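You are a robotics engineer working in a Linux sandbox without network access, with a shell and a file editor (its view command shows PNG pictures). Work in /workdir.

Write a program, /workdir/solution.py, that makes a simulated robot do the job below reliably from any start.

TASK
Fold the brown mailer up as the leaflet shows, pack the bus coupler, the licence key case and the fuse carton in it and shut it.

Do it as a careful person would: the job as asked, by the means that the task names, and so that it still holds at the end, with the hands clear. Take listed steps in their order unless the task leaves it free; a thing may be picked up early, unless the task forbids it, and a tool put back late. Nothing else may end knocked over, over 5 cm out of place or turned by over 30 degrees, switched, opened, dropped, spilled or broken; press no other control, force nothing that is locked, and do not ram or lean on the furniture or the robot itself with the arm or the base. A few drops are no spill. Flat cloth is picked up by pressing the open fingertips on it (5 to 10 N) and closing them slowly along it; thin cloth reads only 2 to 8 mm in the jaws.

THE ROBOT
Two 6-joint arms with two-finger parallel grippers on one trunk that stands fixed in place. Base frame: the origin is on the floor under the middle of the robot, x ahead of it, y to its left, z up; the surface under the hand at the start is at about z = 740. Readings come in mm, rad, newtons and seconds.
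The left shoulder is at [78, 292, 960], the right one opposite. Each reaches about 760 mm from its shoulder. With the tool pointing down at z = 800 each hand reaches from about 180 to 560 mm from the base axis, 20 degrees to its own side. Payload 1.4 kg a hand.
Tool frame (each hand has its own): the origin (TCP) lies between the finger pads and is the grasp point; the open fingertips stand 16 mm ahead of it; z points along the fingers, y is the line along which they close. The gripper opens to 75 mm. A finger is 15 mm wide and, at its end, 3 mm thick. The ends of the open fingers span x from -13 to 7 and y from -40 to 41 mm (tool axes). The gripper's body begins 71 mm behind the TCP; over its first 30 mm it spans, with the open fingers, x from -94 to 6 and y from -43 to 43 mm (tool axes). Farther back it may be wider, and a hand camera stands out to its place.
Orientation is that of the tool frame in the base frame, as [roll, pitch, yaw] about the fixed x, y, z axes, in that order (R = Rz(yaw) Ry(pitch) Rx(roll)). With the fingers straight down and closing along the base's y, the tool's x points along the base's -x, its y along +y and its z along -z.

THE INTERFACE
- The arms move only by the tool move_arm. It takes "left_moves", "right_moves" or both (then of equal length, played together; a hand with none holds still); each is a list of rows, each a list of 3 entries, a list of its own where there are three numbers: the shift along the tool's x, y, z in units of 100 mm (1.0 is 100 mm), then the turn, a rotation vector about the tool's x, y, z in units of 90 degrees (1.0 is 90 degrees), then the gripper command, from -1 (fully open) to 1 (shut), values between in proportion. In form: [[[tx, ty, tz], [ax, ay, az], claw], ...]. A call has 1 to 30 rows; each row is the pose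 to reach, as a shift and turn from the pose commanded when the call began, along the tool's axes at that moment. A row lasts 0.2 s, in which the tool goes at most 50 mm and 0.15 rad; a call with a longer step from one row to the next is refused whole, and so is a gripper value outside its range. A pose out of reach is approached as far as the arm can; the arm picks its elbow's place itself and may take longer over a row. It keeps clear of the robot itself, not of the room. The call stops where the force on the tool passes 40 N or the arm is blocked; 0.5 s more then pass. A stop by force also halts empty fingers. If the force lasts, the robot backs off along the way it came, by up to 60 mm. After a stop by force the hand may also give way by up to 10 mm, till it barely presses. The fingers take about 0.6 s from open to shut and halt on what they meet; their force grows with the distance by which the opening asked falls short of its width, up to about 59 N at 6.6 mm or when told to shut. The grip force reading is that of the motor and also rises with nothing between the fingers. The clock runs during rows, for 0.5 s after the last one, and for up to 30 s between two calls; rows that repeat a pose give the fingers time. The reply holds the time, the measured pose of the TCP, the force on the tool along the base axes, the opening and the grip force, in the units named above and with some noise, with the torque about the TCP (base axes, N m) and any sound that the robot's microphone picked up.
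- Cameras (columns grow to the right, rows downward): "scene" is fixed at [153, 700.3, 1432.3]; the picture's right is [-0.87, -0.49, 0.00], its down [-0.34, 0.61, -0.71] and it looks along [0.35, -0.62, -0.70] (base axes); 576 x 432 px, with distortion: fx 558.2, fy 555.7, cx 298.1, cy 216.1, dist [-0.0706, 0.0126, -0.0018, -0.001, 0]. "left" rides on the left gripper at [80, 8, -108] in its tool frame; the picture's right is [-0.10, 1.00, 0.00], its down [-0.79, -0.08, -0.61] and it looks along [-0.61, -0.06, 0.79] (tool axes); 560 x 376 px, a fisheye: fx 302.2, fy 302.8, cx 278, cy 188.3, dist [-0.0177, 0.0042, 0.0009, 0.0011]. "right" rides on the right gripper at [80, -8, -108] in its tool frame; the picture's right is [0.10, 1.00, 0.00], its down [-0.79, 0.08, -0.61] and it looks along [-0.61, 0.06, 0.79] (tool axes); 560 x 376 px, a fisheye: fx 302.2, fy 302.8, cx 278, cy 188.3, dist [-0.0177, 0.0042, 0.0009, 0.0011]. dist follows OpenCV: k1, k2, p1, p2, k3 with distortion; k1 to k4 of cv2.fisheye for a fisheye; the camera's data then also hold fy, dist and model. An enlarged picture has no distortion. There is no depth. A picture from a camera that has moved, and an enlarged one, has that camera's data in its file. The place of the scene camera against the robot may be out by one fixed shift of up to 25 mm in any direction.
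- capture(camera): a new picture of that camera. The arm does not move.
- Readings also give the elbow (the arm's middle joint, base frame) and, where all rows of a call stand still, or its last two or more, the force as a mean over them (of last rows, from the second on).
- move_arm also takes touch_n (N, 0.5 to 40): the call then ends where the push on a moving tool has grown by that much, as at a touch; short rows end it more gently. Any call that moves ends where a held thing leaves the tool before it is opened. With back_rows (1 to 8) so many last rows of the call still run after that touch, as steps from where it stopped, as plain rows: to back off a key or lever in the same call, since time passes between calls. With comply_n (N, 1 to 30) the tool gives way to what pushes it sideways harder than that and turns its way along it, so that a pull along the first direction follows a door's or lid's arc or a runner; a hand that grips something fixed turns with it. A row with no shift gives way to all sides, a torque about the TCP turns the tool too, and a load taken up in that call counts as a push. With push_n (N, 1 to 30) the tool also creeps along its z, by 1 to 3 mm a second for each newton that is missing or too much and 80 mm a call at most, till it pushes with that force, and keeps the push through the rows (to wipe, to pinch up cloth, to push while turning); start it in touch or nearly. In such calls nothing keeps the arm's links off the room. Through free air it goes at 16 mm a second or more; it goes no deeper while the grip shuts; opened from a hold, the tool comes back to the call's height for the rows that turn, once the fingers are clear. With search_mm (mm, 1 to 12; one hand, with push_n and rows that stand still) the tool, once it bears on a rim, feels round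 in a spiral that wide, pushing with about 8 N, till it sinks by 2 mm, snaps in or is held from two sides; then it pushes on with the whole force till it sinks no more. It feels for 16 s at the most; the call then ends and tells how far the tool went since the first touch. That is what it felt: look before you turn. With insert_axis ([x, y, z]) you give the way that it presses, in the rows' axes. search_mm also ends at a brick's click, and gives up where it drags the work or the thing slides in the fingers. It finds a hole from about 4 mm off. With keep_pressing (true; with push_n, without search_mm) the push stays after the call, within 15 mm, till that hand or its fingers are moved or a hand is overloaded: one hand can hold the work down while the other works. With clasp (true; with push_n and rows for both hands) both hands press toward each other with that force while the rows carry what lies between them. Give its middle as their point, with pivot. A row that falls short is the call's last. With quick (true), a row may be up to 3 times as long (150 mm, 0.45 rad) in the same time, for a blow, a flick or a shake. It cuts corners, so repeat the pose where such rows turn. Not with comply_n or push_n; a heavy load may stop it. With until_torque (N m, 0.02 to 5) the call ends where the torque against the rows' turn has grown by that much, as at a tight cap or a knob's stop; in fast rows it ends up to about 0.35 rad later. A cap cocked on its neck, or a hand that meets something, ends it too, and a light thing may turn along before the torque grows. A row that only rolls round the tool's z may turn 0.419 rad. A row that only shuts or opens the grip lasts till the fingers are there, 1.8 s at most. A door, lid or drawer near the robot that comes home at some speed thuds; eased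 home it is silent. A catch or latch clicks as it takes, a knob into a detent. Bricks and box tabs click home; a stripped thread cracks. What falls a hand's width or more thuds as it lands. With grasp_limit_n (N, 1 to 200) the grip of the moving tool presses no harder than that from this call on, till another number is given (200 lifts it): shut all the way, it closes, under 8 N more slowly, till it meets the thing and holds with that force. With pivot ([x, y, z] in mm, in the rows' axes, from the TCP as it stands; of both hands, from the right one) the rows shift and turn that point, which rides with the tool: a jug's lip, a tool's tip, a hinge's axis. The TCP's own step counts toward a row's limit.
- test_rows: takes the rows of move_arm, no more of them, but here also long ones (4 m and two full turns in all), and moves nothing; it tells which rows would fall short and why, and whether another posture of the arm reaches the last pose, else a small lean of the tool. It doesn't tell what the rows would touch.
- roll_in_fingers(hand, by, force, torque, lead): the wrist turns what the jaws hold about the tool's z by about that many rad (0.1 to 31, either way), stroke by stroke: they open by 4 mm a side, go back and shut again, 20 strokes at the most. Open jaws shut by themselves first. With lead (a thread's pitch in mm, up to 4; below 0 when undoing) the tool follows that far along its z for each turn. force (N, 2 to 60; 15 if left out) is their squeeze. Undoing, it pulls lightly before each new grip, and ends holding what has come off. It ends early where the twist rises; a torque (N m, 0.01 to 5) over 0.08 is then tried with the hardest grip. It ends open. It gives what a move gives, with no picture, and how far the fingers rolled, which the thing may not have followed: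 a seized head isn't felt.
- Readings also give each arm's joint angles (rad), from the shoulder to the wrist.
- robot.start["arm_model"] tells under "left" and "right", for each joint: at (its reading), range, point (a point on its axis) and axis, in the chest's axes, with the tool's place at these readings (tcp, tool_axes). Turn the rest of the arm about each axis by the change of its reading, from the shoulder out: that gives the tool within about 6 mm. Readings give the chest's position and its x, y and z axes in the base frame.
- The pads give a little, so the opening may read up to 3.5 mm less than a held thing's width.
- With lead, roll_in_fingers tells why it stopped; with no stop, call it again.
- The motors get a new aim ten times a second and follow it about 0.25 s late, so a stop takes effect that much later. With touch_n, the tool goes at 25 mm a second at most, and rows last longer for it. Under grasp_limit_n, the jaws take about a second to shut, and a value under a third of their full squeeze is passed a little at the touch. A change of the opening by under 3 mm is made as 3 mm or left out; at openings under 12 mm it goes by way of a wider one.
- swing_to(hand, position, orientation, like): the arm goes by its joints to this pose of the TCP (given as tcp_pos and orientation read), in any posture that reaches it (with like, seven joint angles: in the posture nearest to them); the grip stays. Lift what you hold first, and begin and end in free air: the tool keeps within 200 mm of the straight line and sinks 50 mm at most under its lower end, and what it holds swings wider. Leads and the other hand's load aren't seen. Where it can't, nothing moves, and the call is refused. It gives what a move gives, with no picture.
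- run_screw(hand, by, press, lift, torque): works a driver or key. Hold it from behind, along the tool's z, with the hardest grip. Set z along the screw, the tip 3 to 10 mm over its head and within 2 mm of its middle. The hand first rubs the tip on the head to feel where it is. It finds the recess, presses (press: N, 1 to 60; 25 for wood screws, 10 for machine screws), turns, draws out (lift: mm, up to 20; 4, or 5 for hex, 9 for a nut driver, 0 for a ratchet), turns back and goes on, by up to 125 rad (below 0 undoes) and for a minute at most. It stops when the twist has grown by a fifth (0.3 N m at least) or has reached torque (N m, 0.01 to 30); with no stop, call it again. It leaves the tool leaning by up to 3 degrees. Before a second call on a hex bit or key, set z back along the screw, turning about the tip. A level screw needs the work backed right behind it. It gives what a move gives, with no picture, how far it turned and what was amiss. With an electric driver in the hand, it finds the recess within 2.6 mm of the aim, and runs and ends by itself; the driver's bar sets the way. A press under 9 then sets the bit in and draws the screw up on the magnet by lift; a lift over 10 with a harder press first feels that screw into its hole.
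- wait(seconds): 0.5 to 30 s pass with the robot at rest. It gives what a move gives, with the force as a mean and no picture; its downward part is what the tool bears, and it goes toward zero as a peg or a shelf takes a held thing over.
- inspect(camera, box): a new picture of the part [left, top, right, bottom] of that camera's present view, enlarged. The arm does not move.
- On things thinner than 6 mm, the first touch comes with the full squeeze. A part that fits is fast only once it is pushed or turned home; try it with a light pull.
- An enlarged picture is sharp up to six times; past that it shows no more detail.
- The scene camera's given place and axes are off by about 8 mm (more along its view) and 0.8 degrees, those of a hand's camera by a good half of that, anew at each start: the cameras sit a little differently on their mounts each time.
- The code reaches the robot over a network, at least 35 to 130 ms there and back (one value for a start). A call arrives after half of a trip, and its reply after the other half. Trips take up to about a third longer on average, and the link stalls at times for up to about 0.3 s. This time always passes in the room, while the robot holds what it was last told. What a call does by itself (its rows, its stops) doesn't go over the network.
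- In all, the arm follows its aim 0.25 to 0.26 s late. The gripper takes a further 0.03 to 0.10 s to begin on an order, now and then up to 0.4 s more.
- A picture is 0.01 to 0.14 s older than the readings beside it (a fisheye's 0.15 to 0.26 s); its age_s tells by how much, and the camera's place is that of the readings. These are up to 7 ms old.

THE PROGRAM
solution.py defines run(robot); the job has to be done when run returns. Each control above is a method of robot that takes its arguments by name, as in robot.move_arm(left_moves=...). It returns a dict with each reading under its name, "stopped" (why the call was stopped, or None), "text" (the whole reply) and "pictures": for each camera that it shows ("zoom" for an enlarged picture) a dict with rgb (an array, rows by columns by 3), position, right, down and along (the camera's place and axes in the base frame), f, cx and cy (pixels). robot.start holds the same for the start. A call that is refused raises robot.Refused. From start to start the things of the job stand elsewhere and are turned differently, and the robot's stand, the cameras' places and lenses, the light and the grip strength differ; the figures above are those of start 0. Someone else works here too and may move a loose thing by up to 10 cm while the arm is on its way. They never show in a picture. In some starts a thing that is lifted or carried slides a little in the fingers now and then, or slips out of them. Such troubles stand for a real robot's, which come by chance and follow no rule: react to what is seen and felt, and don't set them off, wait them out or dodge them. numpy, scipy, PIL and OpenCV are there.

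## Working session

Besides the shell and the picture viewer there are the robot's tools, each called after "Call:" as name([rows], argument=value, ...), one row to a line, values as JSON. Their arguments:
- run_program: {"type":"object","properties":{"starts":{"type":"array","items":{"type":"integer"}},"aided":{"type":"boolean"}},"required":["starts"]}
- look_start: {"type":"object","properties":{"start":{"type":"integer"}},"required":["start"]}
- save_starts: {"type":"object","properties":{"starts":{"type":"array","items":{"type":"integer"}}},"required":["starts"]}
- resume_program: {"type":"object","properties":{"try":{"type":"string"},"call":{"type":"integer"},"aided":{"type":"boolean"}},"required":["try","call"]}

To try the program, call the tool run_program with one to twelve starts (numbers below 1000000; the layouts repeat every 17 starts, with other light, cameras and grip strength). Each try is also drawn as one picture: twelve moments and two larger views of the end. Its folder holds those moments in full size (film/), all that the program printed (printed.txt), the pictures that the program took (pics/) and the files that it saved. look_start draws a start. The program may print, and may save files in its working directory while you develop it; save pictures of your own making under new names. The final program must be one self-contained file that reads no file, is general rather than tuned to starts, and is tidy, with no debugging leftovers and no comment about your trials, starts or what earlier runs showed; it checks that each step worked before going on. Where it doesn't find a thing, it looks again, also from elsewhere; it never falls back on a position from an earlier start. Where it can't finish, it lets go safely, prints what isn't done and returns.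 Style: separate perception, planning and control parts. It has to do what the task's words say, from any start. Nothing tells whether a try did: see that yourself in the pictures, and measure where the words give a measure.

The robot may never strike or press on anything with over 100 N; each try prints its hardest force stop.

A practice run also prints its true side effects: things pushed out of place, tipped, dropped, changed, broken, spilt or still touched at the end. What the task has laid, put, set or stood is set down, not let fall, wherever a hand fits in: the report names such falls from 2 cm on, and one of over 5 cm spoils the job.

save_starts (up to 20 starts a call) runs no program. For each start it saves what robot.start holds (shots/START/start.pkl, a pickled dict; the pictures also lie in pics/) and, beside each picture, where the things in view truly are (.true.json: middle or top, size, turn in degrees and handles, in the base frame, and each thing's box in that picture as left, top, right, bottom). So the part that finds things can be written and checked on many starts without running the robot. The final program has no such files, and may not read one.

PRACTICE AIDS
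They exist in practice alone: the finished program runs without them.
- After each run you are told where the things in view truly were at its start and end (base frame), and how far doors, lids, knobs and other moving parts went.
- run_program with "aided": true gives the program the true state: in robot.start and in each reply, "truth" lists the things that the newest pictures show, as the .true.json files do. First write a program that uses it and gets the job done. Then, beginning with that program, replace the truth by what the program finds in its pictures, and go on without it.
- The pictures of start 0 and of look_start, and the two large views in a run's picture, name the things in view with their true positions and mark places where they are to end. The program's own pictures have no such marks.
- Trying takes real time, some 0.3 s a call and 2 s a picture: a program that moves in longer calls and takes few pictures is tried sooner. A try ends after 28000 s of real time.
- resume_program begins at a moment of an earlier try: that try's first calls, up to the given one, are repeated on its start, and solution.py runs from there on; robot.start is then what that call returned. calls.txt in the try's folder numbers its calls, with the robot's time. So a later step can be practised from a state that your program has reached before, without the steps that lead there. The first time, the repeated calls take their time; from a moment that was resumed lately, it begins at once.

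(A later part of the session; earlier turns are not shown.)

```bash
cd /workdir; cat runs/022*/out.txt
```

```text
(436.2, -69.8, 37.2 deg) (437.0, -77.0, 35.0 deg)
(433.0, -74.4, 35.0 deg) [14]
== checkpoint cal call 35 t=52 (433.0, -74.4, 35.0 deg) (437.0, -77.0, 35.0 deg) 
36 l [89 46 60] [0 1 2] g0/0 r [-89 -46  60] [-2 -1  1] g0/0 |  | [ 2 -4  1] 0
37 l [89 46 -3] [ 1 -2  7] g0/0 r [-89 -46  -3] [ 1 -1  5] g0/0 |  | [ 2 -4  1] 0
38 l [ 43 161  -2] [ 4 -6  3] g0/0 r [ 42 -39  -2] [ 1 -1  7] g0/0 |  | [51 38  1] 31
39 l [ 41 165  -2] [ 5 -7  3] g0/0 r [ 41 -38  -2] [ 3 -3  6] g0/0 |  | [50 40  1] 31
40 l [ 46 158  61] [-1  2 -3] g0/0 r [ 44 -41  64] [-2  0 -4] g0/0 |  | [49 39  2] 31
41 l [ 90 431 235] [-1 -2 -2] g0/0 r [-288 -110  235] [ 1 -1 -1] g0/0 |  | [49 39  2] 31
42 l [ 67 154 215] [-1  2  2] g0/0 |  | [49 39  2] 31
44 l [ 90 431 235] [ 1 -3  0] g0/0 |  | [49 39  2] 31
45 r [-43  -4 215] [-1  1  0] g0/0 |  | [49 39  2] 31
47 r [-288 -110  235] [1 0 2] g0/0 |  | [49 39  2] 31
48 l [98 21 60] [0 2 1] g0/0 r [-98 -21  60] [ 0 -2  2] g0/0 |  | [ 0 -4  2] 0
49 l [98 21 -3] [ 0 -2  4] g0/0 r [-98 -21  -3] [ 0 -1  6] g0/0 |  | [ 0 -4  2] 0
50 l [78 87 -3] [ 3 -8  3] g0/0 r [-68 -51  -3] [0 0 7] g0/0 |  | [8 1 2] 6
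51 l [75 92 -3] [  2 -10   3] g0/0 r [-68 -51  -3] [0 0 7] g0/0 |  | [8 2 1] 6
52 l [78 82 60] [ 0  2 -2] g0/0 r [-67 -51  64] [-1  1 -4] g0/0 |  | [7 3 1] 6
53 l [235 311 235] [ 0 -2  1] g0/0 r [-367   40  235] [ 0 -1  0] g0/0 |  | [7 3 1] 6
54 l [ 74  85 215] [ 1  2 -1] g0/0 |  | [7 3 1] 6
56 l [235 311 235] [ 2 -1 -1] g0/0 |  | [7 3 1] 6
57 r [-92  10 215] [-1  1  2] g0/0 |  | [7 3 1] 6
59 r [-367   40  235] [-1 -1  0] g0/0 |  | [7 3 1] 6
60 l [99 15 60] [-2  1  2] g0/0 r [-99 -15  60] [-3  1  1] g0/0 |  | [-1 -3  1] -0
61 l [99 15 -3] [-1 -2  4] g0/0 r [-99 -15  -3] [ 1 -2  6] g0/0 |  | [-1 -4  2] -0
62 l [81 68 -3] [  3 -10   3] g0/0 r [-85 -43  -3] [-3 10  6] g0/0 |  | [ 5 -6  1] 5
63 l [79 75 -3] [  3 -11   3] g0/0 r [-84 -50  -3] [0 8 7] g0/0 |  | [ 7 -6  1] 8
64 l [82 64 60] [ 0  2 -3] g0/0 r [-84 -42  64] [-1  2 -4] g0/0 |  | [ 7 -6  1] 8
65 l [259 278 235] [ 1 -3 -1] g0/0 r [-369   76  235] [-1 -2  0] g0/0 |  | [ 7 -6  1] 8
66 l [ 73  72 215] [-1  1  0] g0/0 |  | [ 7 -6  1] 8
68 l [259 278 235] [ 1 -1  1] g0/0 |  | [ 7 -6  1] 8
69 r [-93  18 215] [0 2 0] g0/0 |  | [ 7 -6  1] 8
71 r [-369   76  235] [-1 -2  0] g0/0 |  | [ 7 -6  1] 8
72 l [100   9  60] [-2  2  1] g0/0 r [-100   -9   60] [-2  2  0] g0/0 |  | [-2 -3  1] 0
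73 l [100   9  -3] [ 0 -1  4] g0/0 r [-100   -9   -3] [ 0 -1  6] g0/0 |  | [-2 -3  1] 0
74 l [84 55 -3] [  2 -13   3] g0/0 r [-101  -21   -3] [1 7 6] g0/0 |  | [-1 -1  1] 2
75 l [82 64 -3] [  1 -12   4] g0/0 r [-102  -27   -3] [2 7 6] g0/0 |  | [-1  0  2] 4
76 l [83 52 61] [ 2  2 -3] g0/0 r [-100  -19   63] [ 0  3 -3] g0/0 |  | [-1  0  2] 4
77 l [285 246 235] [ 0 -3  0] g0/0 r [-364  128  235] [ 0 -2 -1] g0/0 |  | [-1  0  2] 4
78 l [ 74  65 215] [0 3 1] g0/0 |  | [-1  0  2] 4
80 l [285 246 235] [ 1 -2  0] g0/0 |  | [-1  0  2] 4
81 r [-97  34 215] [-3  1  1] g0/0 |  | [-1  0  2] 4
83 r [-364  128  235] [ 0 -1 -1] g0/0 |  | [-1  0  2] 4
84 l [100   6  60] [4 1 1] g0/0 r [-100   -6   60] [-1  0  2] g0/0 |  | [-2 -3  2] 0
85 l [100   6  -3] [ 1 -1  4] g0/0 r [-100   -6   -3] [-1 -2  7] g0/0 |  | [-2 -3  2] 0
86 l [89 39 -3] [ 0 -6  3] g0/0 r [-105  -10   -3] [3 2 6] g0/0 |  | [-3 -2  2] 0
87 l [89 44 -3] [ 0 -9  4] g0/0 r [-107  -11   -3] [4 2 6] g0/0 |  | [-3 -2  1] 0
88 l [89 34 61] [ 1  2 -3] g0/0 r [-103   -8   64] [ 0  2 -3] g0/0 |  | [-3 -2  2] 0
89 l [301 224 235] [-1 -1  1] g0/0 r [-355  150  235] [-1  1  0] g0/0 |  | [-3 -2  2] 0
90 l [ 78  58 215] [ 1  2 -1] g0/0 |  | [-3 -2  2] 0
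92 l [301 224 235] [ 0 -1  0] g0/0 |  | [-3 -2  2] 0
93 r [-95  38 215] [1 1 1] g0/0 |  | [-3 -2  2] 0
95 r [-355  150  235] [-1 -3  1] g0/0 |  | [-3 -2  2] 0
gauge [-2.9  2.4  0.4]
[14, 2, 2, 2, 2, 2]
[ 0.   0.1  0.8 -1.2  1.8 -1.  -5.4 -1.8  0.5 -6.6 -0.1  4.2 -0.1 -0.8 -0. ]
[-0.2 -0.   0.8  1.3 -0.2  1.9  5.4  1.8  0.3 -5.2 -0.9 -1.8  0.1  0.3 -0. ]
== checkpoint side call 95 t=187 (447.1, 5.4, 84.4 deg) (450.0, 3.0, 84.0 deg) 
96 r [-25   0 123] [-2  0  2] g0/0 |  | [-2 -3  2] -0
97 r [-25   0  17] [0 2 1] g0/0 |  | [-2 -3  2] -0
98 r [-25   0 -23] [ 9 -3 26] g0/0 |  | [-1 -3  1] -0
99 l [298   0  60] [1 3 1] g0/0 |  | [-1 -3  1] -0
100 l [298   0  -5] [ 0 -1  3] g0/0 |  | [-1 -3  1] -0
101 l [262   0  -5] [25 -1  1] g0/0 |  | [-2 -3  1] 1
102 l [262   0   8] [22  0 -3] g0/0 |  | [-5 -3  1] 1
103 l [261   0  22] [22  0 -3] g0/0 | B=3 L=3 | [-5 -3  1] 1
104 l [259   0  33] [22  0 -5] g0/0 | B=4 L=4 | [-5 -3  1] 1
105 l [257   0  43] [22  0 -4] g0/0 | B=6 L=6 T=2 | [-5 -3  1] 1
106 l [309   0  12] [0 0 2] g0/0 |  | [-5 -3  1] 1
== checkpoint pry call 106 t=213 (447.1, 5.4, 84.4 deg) (450.0, 0.0, 85.0 deg) 
```

```bash
cd /workdir; ls; ls src dev runs; wc -l src/*.py
```

```text
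dev
pics
runs
shots
solution.py
src
start0
tmp
dev:
blank.py
box0.py
build.py
cal1.py
cal2.py
cal3.py
col1.py
e1.py
e10.py
e11.py
e12.py
e2.py
e3.py
e4.py
e5.py
e6.py
e7.py
e8.py
e9.py
hook.py
kin.py
kin_test.py
lib0.py
maps.py
mk.sh
mont.py
ortho.py
res.py
resume.py
s1.py
t_cal.py
t_reach.py
vis0.py

runs:
002_start0
003_start13
004_start10
005_start10
006_start10
007_start10
008_start10
009_start10
010_start10
011_start10
012_start10
013_start10
014_start10
015_start10
016_start10
017_start10
018_start10
019_start15
019_start4
019_start7
020_start10
021_start3
022_start14

src:
a_base.py
b_arm.py
c_mailer.py
d_vision.py
e_plan.py
f_control.py
g_job.py
  102 src/a_base.py
   85 src/b_arm.py
  109 src/c_mailer.py
  181 src/d_vision.py
   77 src/e_plan.py
  103 src/f_control.py
  141 src/g_job.py
  798 total
```

```bash
cd /workdir/src; cat a_base.py b_arm.py c_mailer.py
```

```text
"""Folds a roll-end mailer from its flat blank, packs three things in it and shuts it.

Parts: geometry, models of arm and mailer, perception, planning, control, and the job.
Lengths are in mm and angles in degrees, except for joint angles.
"""
from collections import namedtuple

import cv2
import numpy as np
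from scipy.ndimage import gaussian_filter, map_coordinates
from scipy.spatial.transform import Rotation

HANDS = ("left", "right")
SIDE = {"left": 1, "right": -1}
OTHER = {"left": "right", "right": "left"}
TABLE_Z = 740.0


class Failure(Exception):
    """A step of the job could not be done."""


# ======================================================================================
# Geometry
# ======================================================================================

def vec(*values):
    return np.array(values, float)


def sind(angle):
    return np.sin(np.radians(angle))


def cosd(angle):
    return np.cos(np.radians(angle))


def rot_x(angle):
    c, s = cosd(angle), sind(angle)
    return np.array([[1, 0, 0], [0, c, -s], [0, s, c]])


def rot_y(angle):
    c, s = cosd(angle), sind(angle)
    return np.array([[c, 0, s], [0, 1, 0], [-s, 0, c]])


def rot_z(angle):
    c, s = cosd(angle), sind(angle)
    return np.array([[c, -s, 0], [s, c, 0], [0, 0, 1]])


def from_rotvec(w):
    return cv2.Rodrigues(np.asarray(w, float))[0]


def to_rotvec(R):
    return Rotation.from_matrix(R).as_rotvec()


def wrap(angle, period=360.0):
    return (angle + period / 2) % period - period / 2


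DOWN = np.diag([-1.0, 1.0, -1.0])

# The point between the fingertips, the tool's axes and the opening of the fingers.
Pose = namedtuple("Pose", "p R gap")


def tool_axes(lean_x=0.0, lean_y=0.0, spin=0.0):
    """Fingers down, turned by spin about the vertical, the hand leaning toward +x and +y."""
    return rot_x(-lean_y) @ rot_y(lean_x) @ rot_z(spin) @ DOWN


class Frame:
    """A place and a heading on the table."""

    def __init__(self, x, y, yaw):
        self.x, self.y, self.yaw = float(x), float(y), float(wrap(yaw))
        self.origin = vec(x, y, TABLE_Z)
        self.R = rot_z(yaw)

    def __repr__(self):
        return f"({self.x:.1f}, {self.y:.1f}, {self.yaw:.1f} deg)"

    def turned(self, angle):
        return Frame(self.x, self.y, self.yaw + angle)

    def to_world(self, points):
        return self.origin + np.asarray(points, float) @ self.R.T

    def to_local(self, points):
        return (np.asarray(points, float) - self.origin) @ self.R

    def pose(self, x, y, z, axes, gap=0.0):
        return Pose(self.to_world((x, y, z)), self.R @ axes, gap)


WORLD = Frame(0, 0, 0)


# ======================================================================================
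# Model of an arm
# ======================================================================================

JOINT_MIN = vec(-2.583, -1.536, 0.035, -1.536, 0.035, -2.059)
JOINT_MAX = vec(3.019, 2.059, 3.054, 1.536, 3.107, 2.059)
UPPER_ARM = 264.0
FOREARM = vec(245, 0, 60)
WRIST_LINK = 74.0
TCP_TO_TIP = 16.0
WRIST_TO_TIP = vec(44, 0, 166.3 + TCP_TO_TIP)
MAX_GAP = 75.0


def shoulder(hand):
    return vec(60, 300 * SIDE[hand], 960)


def forward(hand, q):
    """Fingertip point and tool axes at the joint angles q."""
    s, a = SIDE[hand], np.degrees(q)
    R = rot_z(-s * a[0])
    p = shoulder(hand) + R @ vec(20, 0, 0)
    R = R @ rot_y(a[1])
    p = p + R @ vec(0, 0, UPPER_ARM)
    R = R @ rot_y(a[2] - 90)
    p = p + R @ FOREARM
    R = R @ rot_y(a[3] - 90)
    p = p - R[:, 2] * WRIST_LINK
    R = R @ rot_x(s * (a[4] - 90)) @ rot_z(s * a[5]) @ DOWN
    return p + R @ WRIST_TO_TIP, R


def inverse(hand, p, R):
    """Joint angles for a fingertip pose, and the margin to the limits (negative: out of reach)."""
    s = SIDE[hand]
    wrist = p - R @ WRIST_TO_TIP - shoulder(hand)
    yaw = np.arctan2(wrist[1], wrist[0])
    M = rot_z(-np.degrees(yaw)) @ R @ DOWN
    pitch = np.arctan2(M[0, 2], M[2, 2])
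    roll = -np.arcsin(np.clip(M[1, 2], -1, 1))
    spin = np.arctan2(M[1, 0], M[1, 1])
    out = np.hypot(wrist[0], wrist[1]) - 20 + WRIST_LINK * np.sin(pitch)
    up = wrist[2] + WRIST_LINK * np.cos(pitch)
    reach, lower = np.hypot(out, up), np.linalg.norm(FOREARM)
    bend = np.arccos(np.clip((reach**2 - UPPER_ARM**2 - lower**2) / (2 * UPPER_ARM * lower), -1, 1))
    q2 = np.arctan2(out, up) - np.arctan2(lower * np.sin(bend), UPPER_ARM + lower * np.cos(bend))
    q3 = bend + np.arctan2(FOREARM[2], FOREARM[0])
    q = vec(-s * yaw, q2, q3, pitch - q2 - q3 + np.pi, np.pi / 2 + s * roll, s * spin)
    return q, min(np.min(q - JOINT_MIN), np.min(JOINT_MAX - q), (UPPER_ARM + lower - reach) / 100)


class ArmModel:
    """How an arm and its camera truly lie against their readings.

    The errors are six joint offsets, a shift of the shoulder, and a shift and a turn of the camera.
    """
    SPREAD = vec(0.5, 0.3, 0.6, 2.5, 2.5, 3.0, 7, 3, 2, 4, 4, 5, 0.35, 0.35, 0.35)
    USUAL = vec(0, 0, 0.5, 0, 0, 0, 0, 0, 0, 0, 0, 0, 0, 0, 0)

    def __init__(self, hand, errors=None):
        self.hand = hand
        self.errors = self.USUAL.copy() if errors is None else errors

    def true_tip(self, p, R):
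        q, _ = inverse(self.hand, p, R)
        p, R = forward(self.hand, q + np.radians(self.errors[:6]))
        return p + self.errors[6:9], R

    def joints_for(self, p, R):
        """The joint readings at which the fingertips truly are at p, R, and their margin."""
        q, margin = inverse(self.hand, p - self.errors[6:9], R)
        q = q - np.radians(self.errors[:6])
        return q, min(margin, np.min(q - JOINT_MIN), np.min(JOINT_MAX - q))

    def reaches(self, pose, margin=0.06):
        return self.joints_for(pose.p, pose.R)[1] > margin

    def true_camera(self, tip, camera):
        """True place and axes of the camera, from those read and the fingertip pose read."""
        p, R = self.true_tip(*tip)
        place = tip[1].T @ (camera[0] - tip[0]) + self.errors[9:12]
        return p + R @ place, R @ from_rotvec(np.radians(self.errors[12:])) @ tip[1].T @ camera[1]


# ======================================================================================
# Model of the mailer
# ======================================================================================
# Its frame lies under the middle of the base: x toward the lid, y along the front wall, z up.

CARD = 3.0
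BASE_X, BASE_Y = 51.5, 88.3
WALL = 70.0
EAR_Y = 85.0
TOP_Y, INNER_Y, FLAP_END = 159.3, 166.0, 232.5
LID_X, TUCK_X, TUCK_END = 122.9, 222.0, 284.0
WING_Y = 77.0

Panel = namedtuple("Panel", "parent hinge axis outline")


def mirrored(half):
    """An outline that is symmetric in y, from its half at positive y."""
    return [*half, *[(x, -y) for x, y in half[::-1] if y != 0]]


def make_panels():
    notch = [(-111, 0), (-114, 7.5), (-121.5, 10.5)]
    panels = {
        "base": Panel(None, None, None, mirrored([(-BASE_X, BASE_Y), (BASE_X, BASE_Y)])),
        "front": Panel("base", (-BASE_X, 0), (0, 1), mirrored([*notch, (-121.5, EAR_Y), (-BASE_X, EAR_Y)])),
        "back": Panel("base", (BASE_X, 0), (0, -1), mirrored([(BASE_X, EAR_Y), (LID_X, EAR_Y)])),
        "lid": Panel("back", (LID_X, 0), (0, -1), mirrored([(LID_X, WING_Y), (TUCK_X, WING_Y)])),
        "tuck": Panel("lid", (TUCK_X, 0), (0, -1),
                      mirrored([(TUCK_X, 72), (262, 72), (273, 69), (281, 61), (TUCK_END, 50)])),
    }
    ear = [(53.8, EAR_Y), (53.8, 127.5), (57.5, 131), (104, 131), (118.5, 106.5), (119.5, EAR_Y)]
    wing = [(123.5, WING_Y), (125.5, 89), (131, 103), (141, 117), (153, 128), (165, 137.5), (192, 137.5),
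            (213, WING_Y)]
    flaps = {
        "front ear": ("front", EAR_Y, [(-x, y) for x, y in ear]),
        "back ear": ("back", EAR_Y, ear),
        "wing": ("lid", WING_Y, wing),
        "outer": ("base", BASE_Y, [(-52.5, BASE_Y), (-52.5, TOP_Y), (52.5, TOP_Y), (52.5, BASE_Y)]),
        "top": ("{} outer", TOP_Y, [(-48.5, TOP_Y), (-48.3, INNER_Y), (48.3, INNER_Y), (48.5, TOP_Y)]),
        "inner": ("{} top", INNER_Y, [(-48.3, INNER_Y), (-45.5, FLAP_END), (-10, FLAP_END), (-8, 235.5),
                                      (8, 235.5), (10, FLAP_END), (45.5, FLAP_END), (48.3, INNER_Y)]),
    }
    for hand, s in SIDE.items():
        for name, (parent, hinge, outline) in flaps.items():
            panels[f"{hand} {name}"] = Panel(parent.format(hand), (0, s * hinge), (s, 0),
                                             [(x, s * y) for x, y in outline])
    return panels


PANELS = make_panels()


def fold(angles):
    """For each panel, the turn and shift that take it from the flat blank to these crease angles."""
    places = {}
    for name, panel in PANELS.items():
        if panel.parent is None:
            places[name] = np.eye(3), np.zeros(3)
            continue
        R, t = places[panel.parent]
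        turn = from_rotvec(np.radians(angles.get(name, 0.0)) * vec(*panel.axis, 0))
        hinge = vec(*panel.hinge, CARD / 2)
        places[name] = R @ turn, t + R @ (hinge - turn @ hinge)
    return places


def rim_points(outline, spacing):
    """Points along an outline, clear of its corners, with the outward normal at each."""
    corners = np.array(outline, float)
    ahead = np.roll(corners, -1, axis=0)
    sense = np.sign(np.sum(corners[:, 0] * ahead[:, 1] - corners[:, 1] * ahead[:, 0]))
    points, normals = [], []
    for a, b in zip(corners, ahead):
        length = np.linalg.norm(b - a)
        if length > 9:
            count = max(1, int((length - 6) / spacing))
            along = (b - a) / length
            points += [a + along * (3 + (length - 6) * (i + 0.5) / count) for i in range(count)]
            normals += [sense * vec(along[1], -along[0])] * count
    return np.array(points), np.array(normals)


def inside(outline, points):
    """Which of the points lie inside an outline."""
    corners = np.array(outline, float)
    result = np.zeros(len(points), bool)
    for a, b in zip(corners, np.roll(corners, -1, axis=0)):
        if a[1] != b[1]:
            crossing = a[0] + (points[:, 1] - a[1]) * (b[0] - a[0]) / (b[1] - a[1])
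            result ^= ((a[1] > points[:, 1]) != (b[1] > points[:, 1])) & (points[:, 0] < crossing)
    return result


def on_blank(points):
    return np.any([inside(panel.outline, points) for panel in PANELS.values()], axis=0)


def blank_rim():
    """Points on the upper rim of the flat blank, with outward normals."""
    points, normals = map(np.vstack, zip(*[rim_points(panel.outline, 4) for panel in PANELS.values()]))
    free = ~on_blank(points + 2 * normals) & ~on_blank(points + 6 * normals)
    return (np.column_stack([points[free], np.full(free.sum(), CARD)]),
            np.column_stack([normals[free], np.zeros(free.sum())]))


BLANK_RIM = blank_rim()
```

```bash
cd /workdir/src; cat d_vision.py
```

```text
# ======================================================================================
# Perception
# ======================================================================================

class View:
    """A picture of a hand camera: where the camera was, and what its colours tell."""

    def __init__(self, picture, model, tip):
        self.hand, self.tip = model.hand, tip
        axes = np.column_stack([picture["right"], picture["down"], picture["along"]])
        self.read = vec(*picture["position"]), Rotation.from_matrix(axes).as_matrix()
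        self.p, self.R = model.true_camera(tip, self.read)
        self.focal = vec(picture["f"], picture["fy"])
        self.centre = vec(picture["cx"], picture["cy"])
        self.bend = [*picture["dist"][::-1], 1.0]
        self._sort_colours(picture["rgb"])

    def _sort_colours(self, rgb):
        """The gripper's grey body at the lower rim of the picture tells what is neutral."""
        smooth = gaussian_filter(rgb.astype(np.float32), (0.6, 0.6, 0)) + 4
        self.height, self.width = smooth.shape[:2]
        body = smooth[-32:-6, self.width // 2 - 50:self.width // 2 + 50].reshape(-1, 3)
        self.rgb = smooth / np.exp(np.median(np.log(body / body[:, 1:2]), axis=0)).astype(np.float32)
        log = np.log(self.rgb)
        self.red, self.yellow = log[..., 0] - log[..., 1], log[..., 1] - log[..., 2]
        light = self.rgb.mean(axis=2)
        self.light = light / np.percentile(light, 75)
        self.card = (ramp(self.red, 0.0, 0.09) * ramp(self.yellow, 0.08, 0.16) * ramp(self.yellow, 0.75, 0.55)
                     * ramp(self.light, 0.2, 0.35))
        self.table = ramp(self.red, -0.03, -0.1) * ramp(self.yellow, 0.04, 0.12) * ramp(self.red, -0.36, -0.28)
        grey = (np.abs(self.red) < 0.09) & (np.abs(self.yellow) < 0.11) & (self.light < 0.62)
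        grey = cv2.morphologyEx(grey.astype(np.uint8), cv2.MORPH_OPEN, np.ones((5, 5)))
        self.hidden = cv2.dilate(grey, np.ones((7, 7))).astype(np.float32)

    def project(self, points, camera=None):
        p, R = camera or (self.p, self.R)
        q = (np.asarray(points) - p) @ R
        radius = np.hypot(q[..., 0], q[..., 1]) + 1e-9
        angle = np.minimum(np.arctan2(radius, q[..., 2]), 1.5)
        return self.centre + self.focal * q[..., :2] * (angle * np.polyval(self.bend, angle**2) / radius)[..., None]

    def shows(self, pixels, margin=4):
        return np.all((pixels >= margin) & (pixels < vec(self.width, self.height) - margin - 1), axis=-1)

    @staticmethod
    def sample(image, pixels, order=1):
        return map_coordinates(image, [pixels[..., 1], pixels[..., 0]], order=order, mode="nearest")


def ramp(values, zero, one):
    return np.clip((values - zero) / (one - zero), 0, 1)


class TableMap:
    """A grid over the table: rows along x, columns along y."""

    def __init__(self, cell, x_range=(0, 900), y_range=(-620, 620)):
        self.cell = cell
        x, y = np.meshgrid(np.arange(*x_range, cell), np.arange(*y_range, cell), indexing="ij")
        self.points = np.stack([x, y, np.full(x.shape, TABLE_Z)], axis=-1)

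    def paint(self, view, image, height=0.0):
        """A layer of a picture laid on the table, and which cells the picture shows."""
        pixels = view.project(self.points + vec(0, 0, height))
        seen = view.shows(pixels) & (view.sample(view.hidden, pixels, 0) == 0)
        return view.sample(image, pixels), seen


def search_blank(views):
    """The rough place of the flat blank: the best match of its shape to the card in the pictures."""
    grid = TableMap(8.0)
    evidence = np.zeros(grid.points.shape[:2], np.float32)
    for view in views:
        card, seen = grid.paint(view, view.card)
        evidence += seen * (2 * card - 1)
    offsets = TableMap(grid.cell, (-328, 329), (-328, 329)).points
    best = (-np.inf, None)
    for yaw in range(0, 360, 4):
        local = (offsets @ rot_z(yaw))[..., :2]
        shape = on_blank(local.reshape(-1, 2)).reshape(local.shape[:2]).astype(np.float32)
        score = cv2.filter2D(evidence, -1, 2 * shape - cv2.dilate(shape, np.ones((9, 9))),
                             borderType=cv2.BORDER_CONSTANT)
        at = np.unravel_index(np.argmax(score), score.shape)
        if score[at] > best[0]:
            best = score[at], Frame(*grid.points[at][:2], yaw)
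    return best[1]


def find_rim(view, pixels, outward, reach):
    """Near each pixel, the place where card ends in the outward direction, and whether it does."""
    steps = np.arange(-reach - 2, reach + 2.01, 0.5)
    lines = pixels[:, None] + steps[None, :, None] * outward[:, None]
    card = view.sample(view.card, lines)
    drop = edge = card[:, :-8] - card[:, 8:]
    if reach <= 4:
        red = view.sample(view.rgb[..., 0], lines)
        edge = (red[:, 3:-5] - red[:, 5:-3]) * (drop > 0.3)
    rows, at = np.arange(len(pixels)), np.clip(np.argmax(edge, axis=1), 1, edge.shape[1] - 2)
    before, peak, after = edge[rows, at - 1], edge[rows, at], edge[rows, at + 1]
    shift = steps[4:-4][at] + 0.5 * np.clip((before - after) / (2 * (before - 2 * peak + after) - 1e-9), -1, 1)
    found = pixels + shift[:, None] * outward
    return found, view.shows(found) & (drop[rows, at] > 0.4) & (view.sample(view.hidden, found, 0) == 0)


def pixel_normals(view, points, normals, camera=None):
    """Pixels of points on level rims, and the direction across the rim at each."""
    pixels = view.project(points, camera)
    along = view.project(points + np.cross((0, 0, 1), normals), camera) - pixels
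    across = along[:, ::-1] * (1, -1) / (np.linalg.norm(along, axis=1, keepdims=True) + 1e-9)
    return pixels, across * np.sign(np.sum(across * (view.project(points + normals, camera) - pixels), 1))[:, None]


def robust_step(residuals, size, scale, damping):
    """One Gauss-Newton step from zero that gives little weight to residuals beyond scale."""
    r = residuals(np.zeros(size))
    J = np.column_stack([(residuals(0.1 * unit) - r) / 0.1 for unit in np.eye(size)])
    weights = 1 / (1 + (r / scale)**2)
    return -np.linalg.solve(J.T @ (J * weights[:, None]) + damping * np.eye(size), J.T @ (weights * r))


Sighting = namedtuple("Sighting", "hand tip read p R")


def sight_blank(view, guess):
    """The camera's place and axes in the frame of the flat blank; None if its outline doesn't fit."""
    points, normals = BLANK_RIM
    p, R = guess.to_local(view.p), guess.R.T @ view.R
    for reach in (30, 24, 16, 10, 6, 4, 3, 3):
        pixels, across = pixel_normals(view, points, normals, (p, R))
        found, good = find_rim(view, pixels, across, reach)
        if good.sum() < 60:
            return None

        def misses(x):
            camera = p + x[:3], from_rotvec(x[3:] / 200) @ R
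            return np.sum((view.project(points[good], camera) - found[good]) * across[good], axis=1)

        for _ in range(4):
            x = robust_step(misses, 6, max(0.5, reach / 4), 0.3 if reach > 6 else 0.02)
            p, R = p + x[:3], from_rotvec(x[3:] / 200) @ R
    close = np.sum(np.abs(misses(np.zeros(6))) < 0.7)
    open_to_view = np.sum(view.shows(pixels) & (view.sample(view.hidden, pixels, 0) == 0))
    return Sighting(view.hand, view.tip, view.read, p, R) if close > max(70, 0.55 * open_to_view) else None


def blank_frame(view, sighting):
    """Where the blank lies by one picture."""
    R = view.R @ sighting.R.T
    yaw = np.degrees(np.arctan2(R[1, 0] - R[0, 1], R[0, 0] + R[1, 1]))
    return Frame(*(view.p - R @ sighting.p)[:2], yaw)


def calibrate(groups, frames, touches):
    """The arm models and blank frames that explain what was seen and felt.

    There is one group of sightings for each frame; a touch is a hand, its pose read and the true height.
    """
    count = len(ArmModel.SPREAD)

    def unpack(x):
        models = {hand: ArmModel(hand, ArmModel.USUAL + ArmModel.SPREAD * x[i * count:(i + 1) * count])
                  for i, hand in enumerate(HANDS)}
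        moves = x[2 * count:].reshape(-1, 3)
        return models, [Frame(f.x + m[0], f.y + m[1], f.yaw + m[2]) for f, m in zip(frames, moves)]

    def misses(x):
        models, placed = unpack(x)
        result = [x[:2 * count], [(models[hand].true_tip(*tip)[0][2] - z) / 0.6 for hand, tip, z in touches]]
        for group, frame in zip(groups, placed):
            for seen in group:
                p, R = models[seen.hand].true_camera(seen.tip, seen.read)
                turn = to_rotvec(frame.R @ seen.R @ R.T)
                result += [(frame.to_world(seen.p) - p + np.cross(turn, 200 * R[:, 2])) / 0.7, np.degrees(turn) / 0.15]
        return np.concatenate(result)

    x = np.zeros(2 * count + 3 * len(frames))
    for scale in (100, 100, 4, 3):
        x = x + robust_step(lambda step: misses(x + step), len(x), scale, 1e-4)
    return unpack(x)
```

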